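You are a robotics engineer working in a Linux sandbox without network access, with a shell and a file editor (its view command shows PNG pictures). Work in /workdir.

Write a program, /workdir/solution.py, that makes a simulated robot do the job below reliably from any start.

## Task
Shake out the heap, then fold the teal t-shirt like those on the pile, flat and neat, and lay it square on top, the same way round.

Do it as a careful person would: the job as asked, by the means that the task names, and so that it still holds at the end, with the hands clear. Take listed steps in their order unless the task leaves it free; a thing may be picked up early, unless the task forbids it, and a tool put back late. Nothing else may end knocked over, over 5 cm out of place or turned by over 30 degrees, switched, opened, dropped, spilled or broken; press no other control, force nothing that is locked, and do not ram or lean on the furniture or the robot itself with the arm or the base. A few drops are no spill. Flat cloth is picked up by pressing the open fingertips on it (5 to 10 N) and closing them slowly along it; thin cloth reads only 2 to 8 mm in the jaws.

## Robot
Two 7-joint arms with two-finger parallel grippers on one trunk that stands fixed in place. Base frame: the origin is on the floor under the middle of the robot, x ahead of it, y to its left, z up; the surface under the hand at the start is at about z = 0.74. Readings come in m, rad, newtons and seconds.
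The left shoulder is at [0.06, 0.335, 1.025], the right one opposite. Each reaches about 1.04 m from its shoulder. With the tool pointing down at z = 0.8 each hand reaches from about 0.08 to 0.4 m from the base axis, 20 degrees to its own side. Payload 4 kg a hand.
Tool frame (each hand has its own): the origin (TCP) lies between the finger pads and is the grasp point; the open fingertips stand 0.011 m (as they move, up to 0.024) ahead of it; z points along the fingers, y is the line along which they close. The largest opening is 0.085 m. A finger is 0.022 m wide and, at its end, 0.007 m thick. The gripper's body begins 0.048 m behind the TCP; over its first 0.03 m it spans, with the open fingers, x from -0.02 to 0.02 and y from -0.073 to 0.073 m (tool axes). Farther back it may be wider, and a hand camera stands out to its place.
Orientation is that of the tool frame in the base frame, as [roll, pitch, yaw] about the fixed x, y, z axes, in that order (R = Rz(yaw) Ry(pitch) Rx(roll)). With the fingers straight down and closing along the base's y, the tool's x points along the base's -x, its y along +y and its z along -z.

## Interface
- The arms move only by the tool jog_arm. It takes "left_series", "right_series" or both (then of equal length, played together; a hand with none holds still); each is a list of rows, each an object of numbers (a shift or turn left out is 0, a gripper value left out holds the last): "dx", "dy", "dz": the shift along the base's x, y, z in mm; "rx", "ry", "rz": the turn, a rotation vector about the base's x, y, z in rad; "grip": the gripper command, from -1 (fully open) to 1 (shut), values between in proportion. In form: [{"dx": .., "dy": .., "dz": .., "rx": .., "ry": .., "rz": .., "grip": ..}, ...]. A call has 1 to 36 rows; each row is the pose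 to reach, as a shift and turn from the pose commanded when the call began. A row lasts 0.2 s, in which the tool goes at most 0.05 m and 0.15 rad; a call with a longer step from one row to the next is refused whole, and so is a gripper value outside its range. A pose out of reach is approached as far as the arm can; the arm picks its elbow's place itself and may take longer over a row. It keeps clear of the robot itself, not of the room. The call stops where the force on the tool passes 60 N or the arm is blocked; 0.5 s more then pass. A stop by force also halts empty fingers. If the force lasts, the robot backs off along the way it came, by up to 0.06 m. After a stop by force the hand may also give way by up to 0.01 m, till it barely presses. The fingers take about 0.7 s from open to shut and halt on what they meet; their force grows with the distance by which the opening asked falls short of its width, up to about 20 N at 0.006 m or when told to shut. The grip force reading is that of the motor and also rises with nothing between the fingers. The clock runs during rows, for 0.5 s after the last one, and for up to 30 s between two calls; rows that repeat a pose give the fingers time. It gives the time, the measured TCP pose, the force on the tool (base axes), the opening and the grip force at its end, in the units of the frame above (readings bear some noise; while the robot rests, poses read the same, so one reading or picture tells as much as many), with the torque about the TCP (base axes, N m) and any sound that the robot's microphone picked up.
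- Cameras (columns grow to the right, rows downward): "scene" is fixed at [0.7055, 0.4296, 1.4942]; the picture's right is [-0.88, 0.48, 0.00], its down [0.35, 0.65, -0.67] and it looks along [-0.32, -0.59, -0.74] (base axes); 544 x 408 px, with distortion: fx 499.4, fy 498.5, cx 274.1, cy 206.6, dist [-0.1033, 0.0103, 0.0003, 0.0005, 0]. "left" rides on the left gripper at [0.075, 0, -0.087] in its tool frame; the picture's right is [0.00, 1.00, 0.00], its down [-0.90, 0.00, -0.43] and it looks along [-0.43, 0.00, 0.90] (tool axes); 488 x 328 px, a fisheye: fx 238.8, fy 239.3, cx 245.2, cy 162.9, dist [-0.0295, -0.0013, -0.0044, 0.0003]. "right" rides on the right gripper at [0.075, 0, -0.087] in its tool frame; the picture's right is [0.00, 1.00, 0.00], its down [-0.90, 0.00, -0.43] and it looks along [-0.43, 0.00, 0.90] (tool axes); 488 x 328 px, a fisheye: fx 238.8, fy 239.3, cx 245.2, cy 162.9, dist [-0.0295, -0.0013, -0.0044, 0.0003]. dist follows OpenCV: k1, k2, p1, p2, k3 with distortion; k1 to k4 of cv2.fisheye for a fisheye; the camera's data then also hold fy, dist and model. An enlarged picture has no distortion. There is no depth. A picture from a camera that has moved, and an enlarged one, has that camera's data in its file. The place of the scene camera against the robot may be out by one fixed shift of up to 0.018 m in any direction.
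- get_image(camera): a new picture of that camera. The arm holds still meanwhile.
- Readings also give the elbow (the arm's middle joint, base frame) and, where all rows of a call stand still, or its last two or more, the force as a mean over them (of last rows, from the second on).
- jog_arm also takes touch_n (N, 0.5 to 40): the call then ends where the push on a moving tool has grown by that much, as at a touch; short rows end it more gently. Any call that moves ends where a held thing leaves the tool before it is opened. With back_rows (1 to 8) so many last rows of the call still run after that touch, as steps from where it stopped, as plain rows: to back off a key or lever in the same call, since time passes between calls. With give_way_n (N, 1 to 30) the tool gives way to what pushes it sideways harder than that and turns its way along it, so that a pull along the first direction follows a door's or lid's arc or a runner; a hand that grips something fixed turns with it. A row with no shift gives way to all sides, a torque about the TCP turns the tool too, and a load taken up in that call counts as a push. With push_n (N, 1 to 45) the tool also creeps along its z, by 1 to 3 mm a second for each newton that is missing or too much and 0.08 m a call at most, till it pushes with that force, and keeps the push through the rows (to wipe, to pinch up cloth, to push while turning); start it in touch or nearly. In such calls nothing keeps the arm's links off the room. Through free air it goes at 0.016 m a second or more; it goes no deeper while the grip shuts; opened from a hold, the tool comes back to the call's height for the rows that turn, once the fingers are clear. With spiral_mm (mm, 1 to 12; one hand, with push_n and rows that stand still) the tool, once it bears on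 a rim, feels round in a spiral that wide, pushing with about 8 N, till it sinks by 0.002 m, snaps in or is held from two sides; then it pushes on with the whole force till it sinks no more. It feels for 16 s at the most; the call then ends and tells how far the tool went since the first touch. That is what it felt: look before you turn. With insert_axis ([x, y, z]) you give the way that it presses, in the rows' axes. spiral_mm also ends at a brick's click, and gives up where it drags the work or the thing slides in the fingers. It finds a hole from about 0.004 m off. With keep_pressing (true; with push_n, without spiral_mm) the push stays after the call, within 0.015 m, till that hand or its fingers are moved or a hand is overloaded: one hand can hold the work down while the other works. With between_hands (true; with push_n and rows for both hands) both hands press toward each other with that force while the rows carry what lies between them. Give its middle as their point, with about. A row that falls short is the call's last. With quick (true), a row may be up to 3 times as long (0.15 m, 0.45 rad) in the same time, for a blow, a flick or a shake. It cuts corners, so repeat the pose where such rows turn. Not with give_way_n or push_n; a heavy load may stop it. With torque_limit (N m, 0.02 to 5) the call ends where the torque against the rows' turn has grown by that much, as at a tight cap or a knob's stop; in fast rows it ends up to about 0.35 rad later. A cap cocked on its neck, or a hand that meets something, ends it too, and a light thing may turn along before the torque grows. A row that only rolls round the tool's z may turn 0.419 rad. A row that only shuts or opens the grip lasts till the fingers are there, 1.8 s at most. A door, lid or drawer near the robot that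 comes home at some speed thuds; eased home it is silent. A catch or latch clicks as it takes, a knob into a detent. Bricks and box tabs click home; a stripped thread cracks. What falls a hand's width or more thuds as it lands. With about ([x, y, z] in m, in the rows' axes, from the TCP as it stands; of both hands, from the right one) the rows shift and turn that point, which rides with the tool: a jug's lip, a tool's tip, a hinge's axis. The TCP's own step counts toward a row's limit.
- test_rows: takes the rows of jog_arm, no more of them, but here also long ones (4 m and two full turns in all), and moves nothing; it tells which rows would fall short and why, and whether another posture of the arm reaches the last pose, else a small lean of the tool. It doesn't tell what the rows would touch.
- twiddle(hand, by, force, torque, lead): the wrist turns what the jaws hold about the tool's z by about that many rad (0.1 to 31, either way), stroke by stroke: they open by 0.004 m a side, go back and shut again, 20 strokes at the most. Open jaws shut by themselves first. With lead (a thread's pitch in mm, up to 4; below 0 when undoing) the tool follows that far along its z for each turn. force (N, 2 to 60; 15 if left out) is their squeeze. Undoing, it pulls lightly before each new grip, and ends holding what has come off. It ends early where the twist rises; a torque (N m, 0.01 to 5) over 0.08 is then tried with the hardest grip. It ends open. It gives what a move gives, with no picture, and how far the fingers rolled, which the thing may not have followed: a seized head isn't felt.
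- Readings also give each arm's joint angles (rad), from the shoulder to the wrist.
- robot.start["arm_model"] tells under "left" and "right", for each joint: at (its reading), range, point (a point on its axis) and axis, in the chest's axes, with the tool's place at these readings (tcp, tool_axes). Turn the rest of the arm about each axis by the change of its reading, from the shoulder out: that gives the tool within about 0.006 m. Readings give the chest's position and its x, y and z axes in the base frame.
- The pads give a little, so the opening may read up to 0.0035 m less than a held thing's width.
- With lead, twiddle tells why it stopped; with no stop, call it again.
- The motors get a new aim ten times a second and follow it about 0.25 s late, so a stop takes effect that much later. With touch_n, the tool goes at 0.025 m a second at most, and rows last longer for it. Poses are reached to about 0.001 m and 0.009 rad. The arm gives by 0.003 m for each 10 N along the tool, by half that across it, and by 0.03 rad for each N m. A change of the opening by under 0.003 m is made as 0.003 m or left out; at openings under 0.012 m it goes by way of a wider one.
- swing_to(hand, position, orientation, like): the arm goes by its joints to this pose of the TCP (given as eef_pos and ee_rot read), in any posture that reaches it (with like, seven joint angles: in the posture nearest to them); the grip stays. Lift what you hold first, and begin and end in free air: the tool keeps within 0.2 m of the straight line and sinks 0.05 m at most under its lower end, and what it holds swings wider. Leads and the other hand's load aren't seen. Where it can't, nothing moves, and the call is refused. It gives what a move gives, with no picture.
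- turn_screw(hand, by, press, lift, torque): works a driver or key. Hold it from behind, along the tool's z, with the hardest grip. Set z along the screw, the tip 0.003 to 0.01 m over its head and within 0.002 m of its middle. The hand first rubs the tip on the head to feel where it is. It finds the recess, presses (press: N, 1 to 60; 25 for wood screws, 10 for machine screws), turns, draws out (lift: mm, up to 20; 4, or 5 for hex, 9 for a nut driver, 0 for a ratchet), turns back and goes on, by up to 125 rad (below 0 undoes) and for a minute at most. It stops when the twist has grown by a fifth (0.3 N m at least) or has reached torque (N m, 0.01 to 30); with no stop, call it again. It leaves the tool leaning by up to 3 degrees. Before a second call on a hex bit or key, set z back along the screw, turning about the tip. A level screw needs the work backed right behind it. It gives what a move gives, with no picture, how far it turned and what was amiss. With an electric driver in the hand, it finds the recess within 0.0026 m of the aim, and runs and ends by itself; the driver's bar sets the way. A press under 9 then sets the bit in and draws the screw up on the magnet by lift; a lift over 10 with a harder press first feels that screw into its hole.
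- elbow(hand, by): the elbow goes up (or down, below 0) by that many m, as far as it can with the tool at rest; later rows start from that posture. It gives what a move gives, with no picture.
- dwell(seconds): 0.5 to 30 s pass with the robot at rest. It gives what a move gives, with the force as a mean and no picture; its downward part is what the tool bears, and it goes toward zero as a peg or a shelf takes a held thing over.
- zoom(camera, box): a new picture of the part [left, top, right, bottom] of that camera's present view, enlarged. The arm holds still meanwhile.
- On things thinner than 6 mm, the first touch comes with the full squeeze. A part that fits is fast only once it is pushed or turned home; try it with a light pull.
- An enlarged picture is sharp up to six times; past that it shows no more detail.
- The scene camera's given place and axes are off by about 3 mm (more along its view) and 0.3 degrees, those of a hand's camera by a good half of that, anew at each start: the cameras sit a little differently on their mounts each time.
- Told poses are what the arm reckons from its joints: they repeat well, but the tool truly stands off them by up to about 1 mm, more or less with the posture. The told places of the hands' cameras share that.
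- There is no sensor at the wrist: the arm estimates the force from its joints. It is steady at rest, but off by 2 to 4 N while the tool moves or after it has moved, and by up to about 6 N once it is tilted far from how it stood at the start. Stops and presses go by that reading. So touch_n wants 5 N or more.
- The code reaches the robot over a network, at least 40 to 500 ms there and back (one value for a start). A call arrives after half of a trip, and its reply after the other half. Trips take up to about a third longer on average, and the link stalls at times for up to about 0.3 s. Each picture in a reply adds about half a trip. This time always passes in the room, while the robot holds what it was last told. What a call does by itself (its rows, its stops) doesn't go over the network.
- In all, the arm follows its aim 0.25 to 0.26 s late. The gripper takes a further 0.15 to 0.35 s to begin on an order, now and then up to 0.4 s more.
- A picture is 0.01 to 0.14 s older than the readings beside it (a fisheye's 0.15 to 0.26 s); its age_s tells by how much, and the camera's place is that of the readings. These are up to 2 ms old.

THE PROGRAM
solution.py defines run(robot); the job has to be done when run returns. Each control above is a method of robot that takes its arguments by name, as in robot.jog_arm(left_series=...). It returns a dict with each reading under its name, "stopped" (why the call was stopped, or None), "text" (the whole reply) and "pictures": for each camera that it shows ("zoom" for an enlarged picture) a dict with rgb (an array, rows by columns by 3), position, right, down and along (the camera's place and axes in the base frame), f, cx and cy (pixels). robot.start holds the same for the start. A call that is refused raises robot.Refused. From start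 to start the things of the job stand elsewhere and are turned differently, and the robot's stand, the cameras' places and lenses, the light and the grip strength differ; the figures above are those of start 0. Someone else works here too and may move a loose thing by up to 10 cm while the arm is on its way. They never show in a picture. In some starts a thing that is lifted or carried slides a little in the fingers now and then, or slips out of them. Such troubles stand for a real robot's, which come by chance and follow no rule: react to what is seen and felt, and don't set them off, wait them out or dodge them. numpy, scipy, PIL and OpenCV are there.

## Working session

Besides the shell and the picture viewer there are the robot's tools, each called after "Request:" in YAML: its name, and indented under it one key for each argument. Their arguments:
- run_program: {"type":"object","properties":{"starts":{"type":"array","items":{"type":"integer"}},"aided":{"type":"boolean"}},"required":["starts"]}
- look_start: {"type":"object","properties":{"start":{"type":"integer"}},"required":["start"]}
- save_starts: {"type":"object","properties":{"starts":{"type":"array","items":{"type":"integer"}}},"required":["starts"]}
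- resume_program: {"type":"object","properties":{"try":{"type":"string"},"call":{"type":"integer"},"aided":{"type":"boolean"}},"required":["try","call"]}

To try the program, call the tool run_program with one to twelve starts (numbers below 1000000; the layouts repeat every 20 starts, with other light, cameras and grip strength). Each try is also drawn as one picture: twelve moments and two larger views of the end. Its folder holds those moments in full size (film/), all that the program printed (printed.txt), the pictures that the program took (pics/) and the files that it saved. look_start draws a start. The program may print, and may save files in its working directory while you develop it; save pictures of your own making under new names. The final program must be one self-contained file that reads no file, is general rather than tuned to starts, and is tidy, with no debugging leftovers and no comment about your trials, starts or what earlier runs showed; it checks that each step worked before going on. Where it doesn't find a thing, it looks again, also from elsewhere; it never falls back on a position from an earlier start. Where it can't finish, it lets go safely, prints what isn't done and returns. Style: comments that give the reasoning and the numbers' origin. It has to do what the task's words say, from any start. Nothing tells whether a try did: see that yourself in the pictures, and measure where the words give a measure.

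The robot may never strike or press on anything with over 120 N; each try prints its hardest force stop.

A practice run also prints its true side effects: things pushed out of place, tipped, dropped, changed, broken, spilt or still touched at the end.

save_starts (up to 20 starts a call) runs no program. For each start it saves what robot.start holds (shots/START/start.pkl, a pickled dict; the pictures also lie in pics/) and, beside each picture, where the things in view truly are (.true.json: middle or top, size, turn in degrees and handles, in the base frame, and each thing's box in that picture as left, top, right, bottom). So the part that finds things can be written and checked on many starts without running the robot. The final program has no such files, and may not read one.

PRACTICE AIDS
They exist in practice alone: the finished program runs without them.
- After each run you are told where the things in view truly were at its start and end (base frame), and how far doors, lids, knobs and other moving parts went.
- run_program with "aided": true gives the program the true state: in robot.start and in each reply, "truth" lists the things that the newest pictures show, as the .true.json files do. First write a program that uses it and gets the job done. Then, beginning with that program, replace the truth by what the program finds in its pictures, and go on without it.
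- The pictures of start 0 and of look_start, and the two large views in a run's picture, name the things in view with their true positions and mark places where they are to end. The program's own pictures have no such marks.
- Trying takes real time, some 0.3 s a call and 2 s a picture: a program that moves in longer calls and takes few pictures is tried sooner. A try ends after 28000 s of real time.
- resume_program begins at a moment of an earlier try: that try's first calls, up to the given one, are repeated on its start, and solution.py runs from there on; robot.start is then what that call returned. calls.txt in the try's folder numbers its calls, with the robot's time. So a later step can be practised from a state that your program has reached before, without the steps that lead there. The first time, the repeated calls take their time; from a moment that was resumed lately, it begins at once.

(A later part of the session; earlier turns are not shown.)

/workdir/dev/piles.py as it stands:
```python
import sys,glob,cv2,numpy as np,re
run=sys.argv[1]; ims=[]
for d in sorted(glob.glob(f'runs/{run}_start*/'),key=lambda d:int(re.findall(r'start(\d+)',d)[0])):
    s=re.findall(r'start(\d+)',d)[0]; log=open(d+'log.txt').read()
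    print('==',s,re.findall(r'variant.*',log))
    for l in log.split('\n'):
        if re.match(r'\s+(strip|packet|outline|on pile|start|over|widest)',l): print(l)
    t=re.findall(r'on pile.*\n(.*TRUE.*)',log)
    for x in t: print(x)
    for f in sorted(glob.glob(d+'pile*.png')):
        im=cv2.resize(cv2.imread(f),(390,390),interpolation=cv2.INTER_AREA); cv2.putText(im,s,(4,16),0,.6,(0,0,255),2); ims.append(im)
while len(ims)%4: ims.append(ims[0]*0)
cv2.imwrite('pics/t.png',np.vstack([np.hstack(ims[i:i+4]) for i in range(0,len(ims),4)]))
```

```bash
cd /workdir && ls && ls dev && wc -l dev/m1.py dev/m2.py dev/m3.py dev/hooks.py && cat dev/m3.py
```

```text
dev
geo.py
pics
runs
shots
solution.py
start0
band.py
base.py
chk.py
clean.py
dry.py
e1.py
e10.py
e11.py
e12.py
e2.py
e3.py
e4.py
e5.py
e6.py
e7.py
e8.py
e9.py
ed.py
fake.py
fitik.py
flats.py
folds.py
hooks.py
job.py
kin.py
looks.py
m1.py
m1_s5.py
m2.py
m3.py
m3_r18.py
m3_s5.py
mk.sh
off.py
p1.py
p2.py
piles.pkl
piles.py
see.py
setvar.py
sheet.py
sw.py
t1.py
t2.py
t3.py
variants.py
  292 dev/m1.py
  210 dev/m2.py
  354 dev/m3.py
  115 dev/hooks.py
  971 total
# ---------------------------------------------------------------- the job

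VIEW = {L: at([.35, .14], 1.35, 0, 27), R: at([.35, -.18], 1.35, 0, 27)}
HEM_INSET, SIDE_INSET, SINK = .02, .013, .002
LINE, CUFF_LINE, FOLDED, TILT = .134, .128, .333, 25
END_LEAST = .09
END_INSET, FOLD_IN, FOLD_OPEN, FOLD_SIDE, TAUT, SPREAD = .025, .014, .056, .043, .004, .004


class Job:
    def __init__(self, robot):
        self.arms = Arms(robot)
        self.pile = self.cams = self.middle = self.ends = self.span = None
        self.on_pile = self.away = False

    def clear(self, hands=HANDS):
        arms = self.arms
        arms.fast({h: at(arms.tip(h), max(arms.tip(h)[2], TABLE + .14)) for h in hands}, jaws(hands, .085))

    def look(self, heaped=False):
        self.clear()
        for h in sorted(HANDS, key=lambda h: SIDE[h] * self.arms.tip(h)[1]):
            self.arms.swing(h, VIEW[h], 55)
        self.cams = [self.arms.picture(h) for h in HANDS]
        if self.pile is None or any(.025 < length(f.drop - self.pile.drop) < .14 for f in find_prints(top_view(self.cams[1], PILE_TOP))):
            self.find_pile()
        m = cloth_mask(self.cams, self.pile, heaped)
        if m is None:
            raise Miss('the shirt was not found')
        return m

    def look_down(self, xy):
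        self.arms.swing(R, at(xy - [.04, 0], 1.2, 0, 22), 45)
        return self.arms.picture(R)

    def find_pile(self):
        seen = [f for cam in self.cams for f in find_prints(top_view(cam, PILE_TOP))]
        places = [f.at(.055, 0) for f in sorted(seen, key=lambda f: f.drop[1])[:1]]
        for xy in places + [np.array([x, y]) for y in (-.55, -.75) for x in (.45, .7)]:
            found = find_prints(top_view(self.look_down(xy), PILE_TOP))
            if found:
                self.pile = min(found, key=lambda f: f.drop[1])
                self.middle = np.clip((LEFT_LIMIT + .015 + rectangle(self.pile, 0)[:, 1].max()) / 2, -.13, -.06)
                return
        raise Miss('the pile was not found')

    def face_up(self):
        return any(length(GRID[drop].mean(0) - self.pile.drop) > .15
                   for cam in self.cams for drop, _ in find_drops(top_view(cam, TABLE + .006)))

    # ---- shaking out

    def pinch_tips(self, m, tips, depth=.02):
        spots = {}
        for h, tip in tips.items():
            xy, inward = tip_spot(m, tip, depth)
            spots[h] = dict(at(xy, TABLE, heading(h, xy, inward), 0), deeper=np.r_[.02 * inward, 0])
        self.arms.pinch(spots, .04)

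    def streak(self, hand, shakes):
        arms, other = self.arms, OTHER[hand]
        far, near = np.array({R: ([.76, -.02], [.33, -.24]), L: ([.72, -.15], [.3, .08])}[hand])
        head = radial(hand, far)
        arms.swing(other, VIEW[other], 55)
        arms.fast({**arms.up([hand], .12), other: dict(width=.085)}, {hand: at(far - [.08, 0], 1.2, head, 45)},
                  {hand: at(far, 1.53, head, 85)},
                  *[{hand: at(far - [dx, 0], 1.53 + dz), 'step': .14} for dx, dz in [(.1, -.05), (0, .02)] * shakes],
                  pause(2), {hand: at(near, .93, radial(hand, near), 10), 'step': .075})
        self.cams = [arms.picture(other)]
        m = cloth_mask(self.cams, self.pile)
        if m is None:
            raise Miss('the drawn-out shirt was not seen')
        c = outline(m)
        tip = c[best(c, length(c - near) * ((c - near) @ (far - near) > 0))]
        if length(tip - near) < .25:
            raise Miss('the shirt did not come loose')
        self.pinch_tips(m, {other: tip})

    def shake_out(self, m):
        arms, c = self.arms, outline(m)
        tip = c[best(c, length(c - GRID[m].mean(0)))]
        hand = R if tip[1] < 0 else L
        self.pinch_tips(m, {hand: tip}, .025)
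        self.streak(hand, 2)
        arms.fast(*let_go([hand], .06), arms.up([hand], .1))
        self.streak(OTHER[hand], 1)

    def hang(self, turn=0):
        arms, y = self.arms, self.middle
        span = min(arms.span() - .02, .55)
        arms.fast(arms.up(HANDS, .1), pair(.72, y, 1.15, min(span, .45), 45, turn / 2), pair(.8, y, 1.45, span, 78))
        return arms.stretch() - .008

    def shakes(self, span):
        return [dict(pair(.8 + dx, self.middle, 1.45 + dz, span, 78), step=.14)
                for dx, dz in [(-.06, .03), (.05, -.03), (-.06, .03), (.03, 0)]]

    def lay(self, span):
        arms, y, x = self.arms, self.middle, .94 - max(span - .45, 0) / 6
        arms.fast(*self.shakes(span), dict(pair(x, y, 1.43, span, 88), step=.04), pause(3), dict(pair(x - .05, y, 1.34, span, 80), step=.045),
                  dict(pair(.34, y, .86, min(span, .6), 10), step=.06))
        arms.go(pair(.27, y, TABLE + .02, min(span, .46), 0), *let_go(HANDS, .03), step=.03)
        self.ends, self.span, self.away = [arms.tip(h)[:2] for h in HANDS], span, False

    def lay_away(self, span):
        arms, y = self.arms, self.middle

        def both(x, z, tilt, inward, step):
            return dict({h: at([x, y + SIDE[h] * span / 2], z, -inward * SIDE[h], tilt) for h in HANDS}, step=step)

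        arms.fast(*self.shakes(span), both(.4, 1.44, 72, 58, .065), dict(both(.28, 1.435, 72, 64, .03), rows=7), pause(4))
        arms.fast(both(.34, 1.37, 70, 60, .03), both(.62, 1.1, 50, 42, .055), both(.89, TABLE + .07, 40, 8, .055))
        arms.go(both(.95, TABLE + .012, 40, 8, .03), *let_go(HANDS, .03))
        self.ends, self.span, self.away = [arms.tip(h)[:2] for h in HANDS], span, True

    def lay_from_hem(self, m, corners, least=.003):
        side = norm(corners[L] - corners[R])
        out, spots = across(side) * np.sign(across(side) @ (corners[L] - GRID[m].mean(0))), {}
        for h in HANDS:
            xy = corner_spot(m, corners[h], out, SIDE[h] * side)
            spots[h] = at(xy, TABLE, heading(h, xy, out), 0)
        self.arms.pinch(spots, .04, least=least)
        span = self.hang(wrap(bearing(side) - 90))
        (self.lay_away if .41 < span < .5 else self.lay)(span)

    def hang_by(self, m, tips):
        if length(tips[0] - tips[1]) < .2:
            raise Miss('no two corners lie apart')
        self.pinch_tips(m, dict(zip(HANDS, sorted(tips, key=lambda p: -p[1]))), .018)
        return self.hang()

    def turn_over(self, span):
        arms, span = self.arms, min(span, .5)

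        def both(near, y, z, tilt, step):
            return {L: at([near, y], z, -68, tilt), R: at([.335 + span, y], z, 30, tilt), 'step': step}

        halfway = pair(.72, 0, 1.44, span, 70, 45)
        halfway[L]['head'] = -45
        arms.fast(*self.shakes(span), dict(halfway, step=.06), both(.335, .12, 1.41, 65, .05), pause(3), both(.345, .08, 1.33, 48, .04),
                  both(.39, -.16, 1.05, 10, .06), both(.42, -.19, .85, 10, .07))
        arms.go(arms.up(HANDS, -.06), *let_go(HANDS, .03), step=.03)
        m = self.look()
        c = outline(m)
        hems = [hem for hem in find_hems(m) if norm(hem[2] - hem[1])[0] < -.75]
        corners = min(hems, key=lambda hem: hem[0])[1:] if hems else [c[best(c, c @ [x, 1])] for x in (.8, -.8)]
        if corners[0][0] < corners[1][0] + .25:
            raise Miss('the hem did not come to lie at the side')
        self.lay_from_hem(m, dict(zip(HANDS, corners)), .001)
        self.lay_again(self.look())

    def lay_again(self, m):
        c = outline(m)
        hems = [hem for hem in find_hems(m) if norm(hem[2] - hem[1])[1] > .75]
        near, far = ([c[best(c, c @ [x, y])] for y in (1, -1)] for x in (-1.2, .85))
        if self.face_up() and (hems or self.away):
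            self.turn_over(self.hang_by(m, near))
        elif self.away:
            self.lay(self.hang_by(m, near))
        elif hems:
            self.lay_from_hem(m, dict(zip((R, L), min(hems, key=lambda hem: hem[0])[1:])))
        elif self.span < .5 and np.ptp(c[:, 0]) > .52 and length(far[0] - far[1]) > .22:
            self.lay(self.hang_by(m, far))
        else:
            self.lay(self.hang_by(m, neighbouring_tips(m, self.ends)))

    def flat_frame(self, m, slack):
        if not self.away or self.face_up():
            return None
        frame = centre_line(m, .06, .38)
        top, hem = ends(m, frame, np.linspace(-.15, .15, 31))
        widths = sides(m, frame, np.linspace(.1, .6, 21))
        offset = collar_offset(m, frame)
        self.note('flat', frame.yaw, offset, top[::5], hem[::5], widths.min(1), widths.max(1))
        if max(abs(offset) - .02, top.max() - .055, .655 - hem.min(), np.ptp(hem) - .02, .228 - widths.min(), .255 - widths.max(1).min()) < slack:
            return frame

    def spread(self):
        for turn in range(14):
            m = self.look(heaped=self.ends is None)
            frame = self.flat_frame(m, .005 * max(turn - 6, 0))
            if frame:
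                return m, frame
            try:
                if self.ends and np.ptp(GRID[m][:, 0]) > .2:
                    self.lay_again(m)
                else:
                    self.shake_out(m)
                    self.lay(self.hang())
            except (Miss, self.arms.robot.Refused) as problem:
                print('shaking out anew:', problem)
                self.recover()
        raise Miss('the shirt did not come to lie flat')

    # ---- folding

    def fold_side(self, m, frame, hand):
        arms, other, out = self.arms, OTHER[hand], SIDE[hand] * frame.left
        c = outline(m)
        a, b = frame.local(c)
        b *= SIDE[hand]
        hem = corner_spot(m, c[best(c, a + b)], frame.up, out)
        cuff = tip_spot(m, c[best(c, b - .35 * a - (a > .28))], .018)[0]
        tilt = {L: 45, R: 15}[other]
        spots = {hand: at(hem, TABLE, radial(hand, hem), 20), other: at(cuff, TABLE, 80 * SIDE[hand], tilt)}
        arms.pinch(spots, .036, crossed=True)
        radius = {hand: (hem - frame.drop) @ out - LINE, other: (cuff - frame.drop) @ out - CUFF_LINE}
        self.note('flap', radius[hand], radius[other])

        def arc(inward, up):
            return {h: at(s['tip'][:2] - inward * radius[h] * out + (TAUT if h == hand else -TAUT) * frame.up,
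                          TABLE + .012 + up * radius[h], None, None if h == hand else tilt + 8 * inward) for h, s in spots.items()}

        arms.go(arc(.05, .2), arc(.85, .95), arc(1.15, .85), arc(1.85, .15), arc(1.9, .03), *let_go(HANDS), step=.02)
        return self.tuck(frame, hand)

    def tuck(self, frame, hand):
        arms = self.arms
        for tries_left in 2, 1, 0:
            m = self.look()
            c = outline(m)
            a, b = frame.local(c)
            beyond = b * SIDE[hand] - np.interp(a, [.1, .66], [CUFF_LINE + .022, LINE + .04])
            i = np.argmax(beyond)
            self.note('widest', a[i], b[i], beyond[i])
            if beyond[i] < 0:
                return m
            if a[i] > .35 or not tries_left:
                raise Miss('the side did not stay folded in')
            self.pinch_tips(m, {hand: c[i]}, .013)
            middle, end = (frame.at(a[i], SIDE[hand] * to) for to in (CUFF_LINE - .01, .05))
            arms.go(arms.up([hand], .03), {hand: at(middle, TABLE + .07)}, {hand: at(end, TABLE + .03)}, *let_go([hand]), step=.025)

    def fold_over(self, m):
        arms, frame = self.arms, centre_line(m, .04, .6)
        widths = sides(m, frame, np.linspace(.1, .62, 11))
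        self.note('strip', frame.yaw, collar_offset(m, frame), *widths)
        if widths.min() < .08:
            raise Miss('the sides were folded too far')
        b = [1, -1] * np.clip(widths[:, 0] - END_INSET, END_LEAST, .115)
        a = np.full(2, min(ends(m, frame, b)[0].max() + .018, .05))
        self.note('over', a, b)
        arms.pinch({h: at(frame.at(a[i], b[i]), TABLE + .001, -15 * SIDE[h], 0) for i, h in enumerate(HANDS)}, .036, least=.003)

        def arc(part, z, tilt):
            return {h: at(frame.at(a[i] + 2 * part * (FOLDED - a[i]), b[i] + .002 * SIDE[h]), TABLE + z, None, tilt) for i, h in enumerate(HANDS)}

        arms.go(arc(.03, .04, None), arc(.42, .26, 10), arc(.6, .24, 10), step=.035)
        arms.go(arc(.95, .055, 20), arc(1, .028, 15), *let_go(HANDS), step=.028)

    def lay_on_pile(self, m):
        arms, frame = self.arms, centre_line(m, .1, .26)
        b = [1, -1] * (sides(m, frame, .05) - FOLD_SIDE)
        spots = frame.at(ends(m, frame, b)[0] + FOLD_IN, b)
        here, span = Frame(spots.mean(0), -across(norm(spots[0] - spots[1]))), length(spots[0] - spots[1]) + SPREAD
        prints = [f for cam in self.cams for f in find_prints(top_view(cam, TABLE + .03)) if length(f.drop - here.at(.105, 0)) < .06]
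        to_drop, aside, askew = np.mean([(*here.local(f.drop), wrap(f.yaw - here.yaw)) for f in prints or [here.shifted(.105, 0)]], 0)
        self.note('packet', frame.yaw, here.yaw, to_drop, aside, askew, float(len(prints)), *sides(m, frame, np.linspace(.04, .28, 7)))
        self.find_pile()
        self.carry(here, span, TABLE, to_drop, 0, 1)

    def carry(self, here, span, z, to_drop, aside, turn):
        arms, size = self.arms, to_drop + .218
        arms.pinch({h: at(here.at(0, SIDE[h] * (span - SPREAD) / 2), z + .002, here.yaw - 90, tilt) for h, tilt in zip(HANDS, (TILT, -10))},
                   FOLD_OPEN, least=.0055)
        goal = Frame(self.pile.at(.016 - to_drop, aside), unit(self.pile.yaw + turn))
        self.placed = goal, span, aside, turn

        def hands(left, right, yaw, head, tilt):
            way = radial(R, right)
            return {L: at(left, left[2], head, tilt), R: at(right, right[2], way, 0, yaw - 90 - way), 'far': .724}

        def ridge(f, a, z, head, tilt):
            return hands(np.r_[f.at(a, span / 2), z], np.r_[f.at(a, -span / 2), z], f.yaw, head, tilt)

        for skew in range(16):
            cos, sin = unit(skew)
            along = unit(goal.yaw + skew - 90)
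            left = np.r_[goal.at(size + .012, span / 2) - size * sin * along, PILE_TOP + .018 + size * cos]
            if length(left - SHOULDER[L]) < 1.052:
                break
        right, lower = left + span * np.r_[cos * along, sin], np.r_[.025 * across(along), .055]
        self.note('start', size, float(skew))
        arms.go(ridge(here, .005, z + .04, here.yaw - 90, TILT), ridge(here, .1, PILE_TOP + size + .03, -75, max(45, TILT + 10)), step=.03)
        self.on_pile = True
        arms.go(hands(left, right, goal.yaw + skew, radial(L, left), 70), pause(5), step=.03, short=.03)
        arms.go(hands(left - lower, right - lower, goal.yaw + skew, radial(L, left), 70), ridge(goal, .035, PILE_TOP + .05, -80, max(45, TILT + 5)),
                ridge(goal, 0, PILE_TOP + .022, -85, max(40, TILT)), *let_go(HANDS), step=.025)
        self.clear()
        arms.swing(L, VIEW[L], 55)

    def check_pile(self):
        self.cams = [self.look_down(self.pile.at(.055, 0))]
        found = [f for f in find_prints(top_view(self.cams[0], PILE_TOP + .025)) if length(f.drop - self.pile.drop) < .15]
        teal = tealness(top_view(self.cams[0], PILE_TOP + .008))
        m = ndi.binary_fill_holes(blobs(teal > np.median(teal[fill(rectangle(self.pile, 0))]) / 2, .003)[0])
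        a, b = self.pile.local(outline(m))
        self.note('outline', a.min(), a.max(), *sides(m, self.pile, np.linspace(-.09, .19, 8)))
        self.seen = found, m
        if not found:
            raise Miss('the print does not show on the pile')
        self.note('on pile', *self.pile.local(found[0].drop), found[0].yaw - self.pile.yaw)
        if length(found[0].drop - self.pile.drop) > .02 or abs(wrap(found[0].yaw - self.pile.yaw)) > 5:
            raise Miss('the shirt does not lie square on the pile')
        if max(NEAR - .007 - a.min(), a.max() - COLLAR - .007, abs(b).max() - HALF - .004) > .022:
            raise Miss('the shirt sticks out beyond the pile')

    def take_back(self):
        arms = self.arms
        self.clear()
        arms.swing(L, VIEW[L], 55)
        self.on_pile = False
        for a, b in (.12, .05), (-.06, 0), (.12, -.08):
            xy = self.pile.at(a, b)
            try:
                arms.pinch({R: at(xy, PILE_TOP + .003, radial(R, xy), 0)}, .04)
            except Miss:
                arms.fast(arms.up([R], .1))
                continue
            arms.go({R: at(self.pile.at(.15, 0), PILE_TOP + .55, 0, 45)})
            return self.recover()

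    def note(self, *things):
        pass

    def recover(self):
        arms = self.arms
        arms.held.clear()
        for h in HANDS:
            if arms.holds(h) and arms.tip(h)[2] > TABLE + .1:
                arms.fast(jaws([OTHER[h]], .085, 4))
                arms.swing(OTHER[h], VIEW[OTHER[h]], 55)
                arms.fast({h: at([.55, -.06], max(arms.tip(h)[2], 1.05), -25 * SIDE[h], 30)}, {h: at([.5, -.06], TABLE + .14, None, 10)})
                break
        arms.fast(jaws(HANDS, .04, 4))
        self.ends, self.away = None, False


def run(robot):
    job = Job(robot)
    for attempt in range(3):
        try:
            if job.on_pile:
                job.take_back()
            m, frame = job.spread()
            for hand in R, L:
                m = job.fold_side(m, frame, hand)
            job.fold_over(m)
            job.lay_on_pile(job.look())
            job.check_pile()
            return
        except (Miss, robot.Refused) as problem:
            print('not done:', problem)
            job.recover()
```

```bash
cd /workdir && python3 dev/piles.py 025
```

```text
== 81 ["variant 81 {'TILT': 48, 'RELAY': False, 'PULL': False}"]
   widest 619 -133 -39
   widest 390 134 -28
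   strip -1 -4 [111,110,114,115,118,124,127,129,128,127,127] [110,113,113,114,119,123,126,127,127,128,128]
   over [34,34] [90,-90]
   packet -4 -3 113 -4 -1 2 [129,128,128,127,126,125,125] [132,128,127,126,128,127,124]
   start 331 0
   outline -130 231 [130,129,128,129,133,134,133,132] [129,132,139,146,151,155,162,143]
   on pile -1 -10 -5
   TRUE [[178,15],[164,-85],[121,1],[98,13],[215,-10]] [[-114,126],[-127,-126],[183,-163],[206,127]] 0.82
== 82 ["variant 82 {'TILT': 25, 'RELAY': True, 'PULL': True}"]
   widest 609 -140 -32
   widest 95 127 -23
   strip 1 -4 [119,116,116,117,120,123,124,127,130,130,131] [110,115,119,120,123,126,127,128,128,129,128]
   over [36,36] [94,-90]
   packet 1 2 107 6 4 2 [128,129,130,129,128,130,129] [131,128,129,130,129,128,126]
   start 325 0
   outline -133 226 [130,129,133,136,140,145,151,149] [131,130,132,135,135,136,134,133]
   on pile -5 7 -1
   start 324 0
   outline -127 231 [132,133,133,134,136,141,143,141] [131,130,136,139,143,144,150,140]
   on pile -3 3 -4
   outline -125 230 [132,137,137,140,144,147,151,155] [131,130,136,139,141,144,146,136]
   on pile 0 10 -2
== 83 ["variant 83 {'TILT': 48, 'RELAY': False, 'PULL': False}"]
   widest 565 -128 -42
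   widest 436 126 -38
   strip 3 0 [109,109,106,109,112,117,122,121,120,119,119] [111,112,111,110,109,112,115,119,120,121,120]
   over [29,29] [90,-90]
   packet 620 1 110 3 -2 2 [123,123,120,120,120,123,125] [124,122,121,121,119,118,112]
   start 328 0
   outline -128 239 [132,132,129,131,134,136,136,135] [132,131,133,142,151,155,158,150]
   on pile 0 -3 -3
== 84 ["variant 84 {'TILT': 48, 'RELAY': True, 'PULL': True}"]
   widest 200 -133 -21
   widest 636 149 -24
   strip 2 8 [122,124,122,122,126,126,126,128,133,133,133] [111,121,127,127,129,131,130,132,132,130,128]
   over [43,43] [97,-90]
   packet 2 2 102 -1 -152 2 [135,138,138,136,135,133,131] [138,137,137,135,135,128,126]
   start 320 0
   outline -116 232 [135,134,134,135,136,136,141,142] [130,139,145,150,155,158,150,147]
   on pile -2 -4 -3
   start 321 0
   outline -114 238 [139,134,138,141,146,152,157,158] [130,142,147,152,157,160,156,149]
   on pile -4 1 -417
   outline -114 239 [139,138,142,147,152,160,161,163] [130,135,135,142,151,154,150,144]
   on pile 5 13 2
   TRUE [[200,64],[202,-59],[122,-8],[126,89],[219,18]] [[-103,136],[-94,-129],[207,-135],[202,160]] 0.825
== 86 ["variant 86 {'TILT': 48, 'RELAY': False, 'PULL': False}"]
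   widest 555 -138 -32
   widest 111 112 -39
   strip 4 0 [111,109,112,113,118,116,115,124,130,133,138] [111,110,111,111,110,119,125,128,129,131,132]
   over [33,33] [90,-90]
   packet 3 3 112 10 2 2 [129,131,131,133,133,136,138] [129,131,131,133,133,133,133]
   start 330 0
   outline -123 229 [131,130,132,135,134,134,135,133] [130,135,137,138,141,143,144,133]
   on pile 1 12 179
== 90 ["variant 90 {'TILT': 25, 'RELAY': True, 'PULL': True}"]
   widest 382 -125 -37
   widest 491 132 -35
   strip -329 4 [110,110,110,112,115,117,119,124,128,128,127] [107,105,107,113,120,124,126,125,125,123,122]
   over [33,33] [90,-90]
   packet -1 -490 120 0 -3 2 [125,124,128,129,126,124,121] [129,125,127,128,127,125,122]
   start 338 6
   outline -139 230 [130,130,132,132,132,133,135,133] [131,129,130,132,133,132,134,133]
   on pile -2 -6 -2
   start 340 6
   outline -134 231 [130,132,132,134,140,145,149,147] [131,131,134,138,142,146,154,152]
   on pile -4 -6 -2
   outline -131 229 [132,134,136,140,151,155,157,153] [129,130,130,132,136,142,146,142]
   on pile 3 5 -1
== 94 ["variant 94 {'TILT': 48, 'RELAY': True, 'PULL': True}"]
   widest 584 -129 -42
   widest 650 148 -26
   strip 1 6 [111,110,109,109,108,113,114,115,118,125,128] [104,107,110,110,113,116,119,120,123,122,121]
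   over [32,32] [90,-90]
   packet -365 -2 114 -1 -2 2 [122,120,120,124,125,125,127] [117,121,123,125,124,124,120]
   start 332 0
   outline -133 233 [131,131,128,129,133,134,134,133] [130,134,143,145,150,157,159,150]
   on pile -2 -10 -1
   start 333 0
   outline -125 231 [131,129,128,131,143,152,158,160] [132,130,133,137,140,145,151,154]
   on pile -4 -6 2
   outline -118 232 [131,131,128,129,134,144,152,155] [132,132,141,149,158,167,167,152]
   on pile 6 -20 3
   TRUE [[181,30],[173,-88],[122,-17],[134,47],[213,10]] [[-120,116],[-118,-116],[199,-154],[189,165]] 0.822
   TRUE [[181,29],[175,-101],[122,-18],[134,46],[214,-13]] [[-114,112],[-116,-118],[195,-164],[187,159]] 0.819
== 97 ["variant 97 {'TILT': 25, 'RELAY': True, 'PULL': True}"]
   widest 638 -135 -39
   widest 46 111 -39
   strip -1 -6 [105,104,105,106,107,112,117,120,121,124,123] [106,107,106,109,110,113,118,121,122,123,122]
   over [35,35] [90,-90]
   packet -413 2 126 -8 -2 2 [121,120,122,124,125,125,125] [122,121,123,125,124,124,124]
   start 344 0
   outline -138 233 [131,130,129,128,132,138,143,138] [128,133,136,141,148,151,144,145]
   on pile 0 -5 2
   start 347 0
   outline -131 236 [129,129,127,132,141,148,155,156] [130,133,136,147,146,151,156,159]
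   on pile 3 -8 2
   outline -130 235 [131,130,133,140,151,156,153,142] [128,133,136,145,146,151,154,157]
   on pile 8 1 2
== 98 ["variant 98 {'TILT': 25, 'RELAY': True, 'PULL': True}"]
   widest 143 -113 -39
   widest 395 118 -44
   strip 1 2 [109,110,109,111,114,117,118,118,117,116,116] [108,111,112,112,109,114,117,117,118,119,119]
   over [40,40] [90,-90]
   packet -1 -145 110 4 -5 2 [122,119,119,118,119,122,123] [125,118,118,119,119,117,119]
   start 328 0
   outline -127 238 [131,129,128,129,132,132,133,132] [131,130,129,130,132,131,138,130]
   on pile -2 12 -1
   start 330 0
   outline -120 239 [131,129,128,130,134,136,139,140] [130,130,127,130,138,145,155,156]
   on pile 1 11 -235
   outline -117 238 [131,129,130,135,142,144,149,152] [131,130,127,130,132,139,147,152]
   on pile 6 21 2
   TRUE [[177,69],[179,-67],[136,-59],[150,45],[230,17]] [[-107,121],[-102,-117],[200,-160],[217,147]] 0.819
== 99 ["variant 99 {'TILT': 48, 'RELAY': True, 'PULL': True}"]
   widest 634 -150 -23
   widest 447 135 -30
   strip 1 6 [111,112,115,118,123,125,128,129,130,131,132] [114,117,116,117,114,118,123,130,133,136,137]
   over [38,38] [90,-90]
   packet -3 -3 112 -4 -3 2 [133,131,132,132,135,137,135] [131,132,134,133,133,130,130]
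   start 330 0
   outline -132 243 [131,129,128,129,134,139,140,134] [137,138,144,149,152,151,156,155]
   on pile 0 -15 -4
   start 333 0
   outline -124 244 [131,131,132,137,144,153,154,152] [135,138,142,145,148,153,154,148]
   on pile 0 -15 -3
   outline -120 240 [131,133,138,145,154,157,162,167] [135,136,138,143,148,151,154,147]
   on pile 7 -6 -3
   TRUE [[169,68],[168,-89],[137,-17],[121,32],[227,1]] [[-114,123],[-116,-129],[187,-158],[204,165]] 0.821
== 102 ["variant 102 {'TILT': 48, 'RELAY': True, 'PULL': True}"]
   widest 581 -131 -39
   widest 528 136 -32
   strip 0 0 [110,112,112,115,118,120,122,126,128,128,128] [110,113,111,116,121,124,125,127,127,129,127]
   over [34,34] [90,-90]
   packet -2 -5 111 5 4 2 [128,131,129,129,127,127,124] [135,130,128,128,128,127,125]
   start 329 0
   outline -131 231 [133,131,135,139,141,146,152,152] [130,131,134,138,140,140,147,136]
   on pile -6 -4 -3
   start 326 0
   outline -125 237 [133,131,131,137,143,150,156,160] [132,136,140,144,150,155,157,154]
   on pile -1 -8 -3
   outline -120 235 [133,133,139,145,153,160,162,162] [129,134,138,142,146,151,154,151]
   on pile 6 4 -2
   TRUE [[197,58],[162,-52],[115,-12],[148,18],[214,2]] [[-110,-126],[190,-152],[194,169],[-114,122]] 0.826
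== 104 ["variant 104 {'TILT': 25, 'RELAY': True, 'PULL': True}"]
   widest 598 -136 -36
   widest 66 149 -1
   strip 1 -28 [125,126,125,124,125,128,128,129,128,127,128] [128,127,126,125,124,124,127,128,129,130,129]
   over [48,48] [100,-103]
   packet 1 4 116 -15 2 2 [131,130,132,131,132,136,129] [134,131,131,132,131,141,132]
   start 334 0
   outline -136 231 [131,130,129,131,134,133,135,134] [132,139,142,148,155,160,162,165]
   on pile 1 -12 -1
   start 338 0
   outline -128 230 [135,142,145,153,159,163,165,159] [130,131,134,138,143,148,148,142]
   on pile -1 0 3
   outline -125 227 [133,138,137,145,152,157,159,159] [130,135,142,152,161,166,164,151]
   on pile 7 -12 1
   TRUE [[162,28],[140,-75],[116,-45],[101,62],[211,-23]] [[-135,-124],[190,-176],[199,131],[-120,127]] 0.819
   TRUE [[158,53],[145,-55],[133,-22],[132,50],[211,7]] [[-123,134],[-123,-124],[198,-148],[183,172]] 0.818
   TRUE [[159,52],[146,-68],[134,-23],[134,49],[209,-14]] [[-119,130],[-122,-124],[204,-159],[188,162]] 0.819
```

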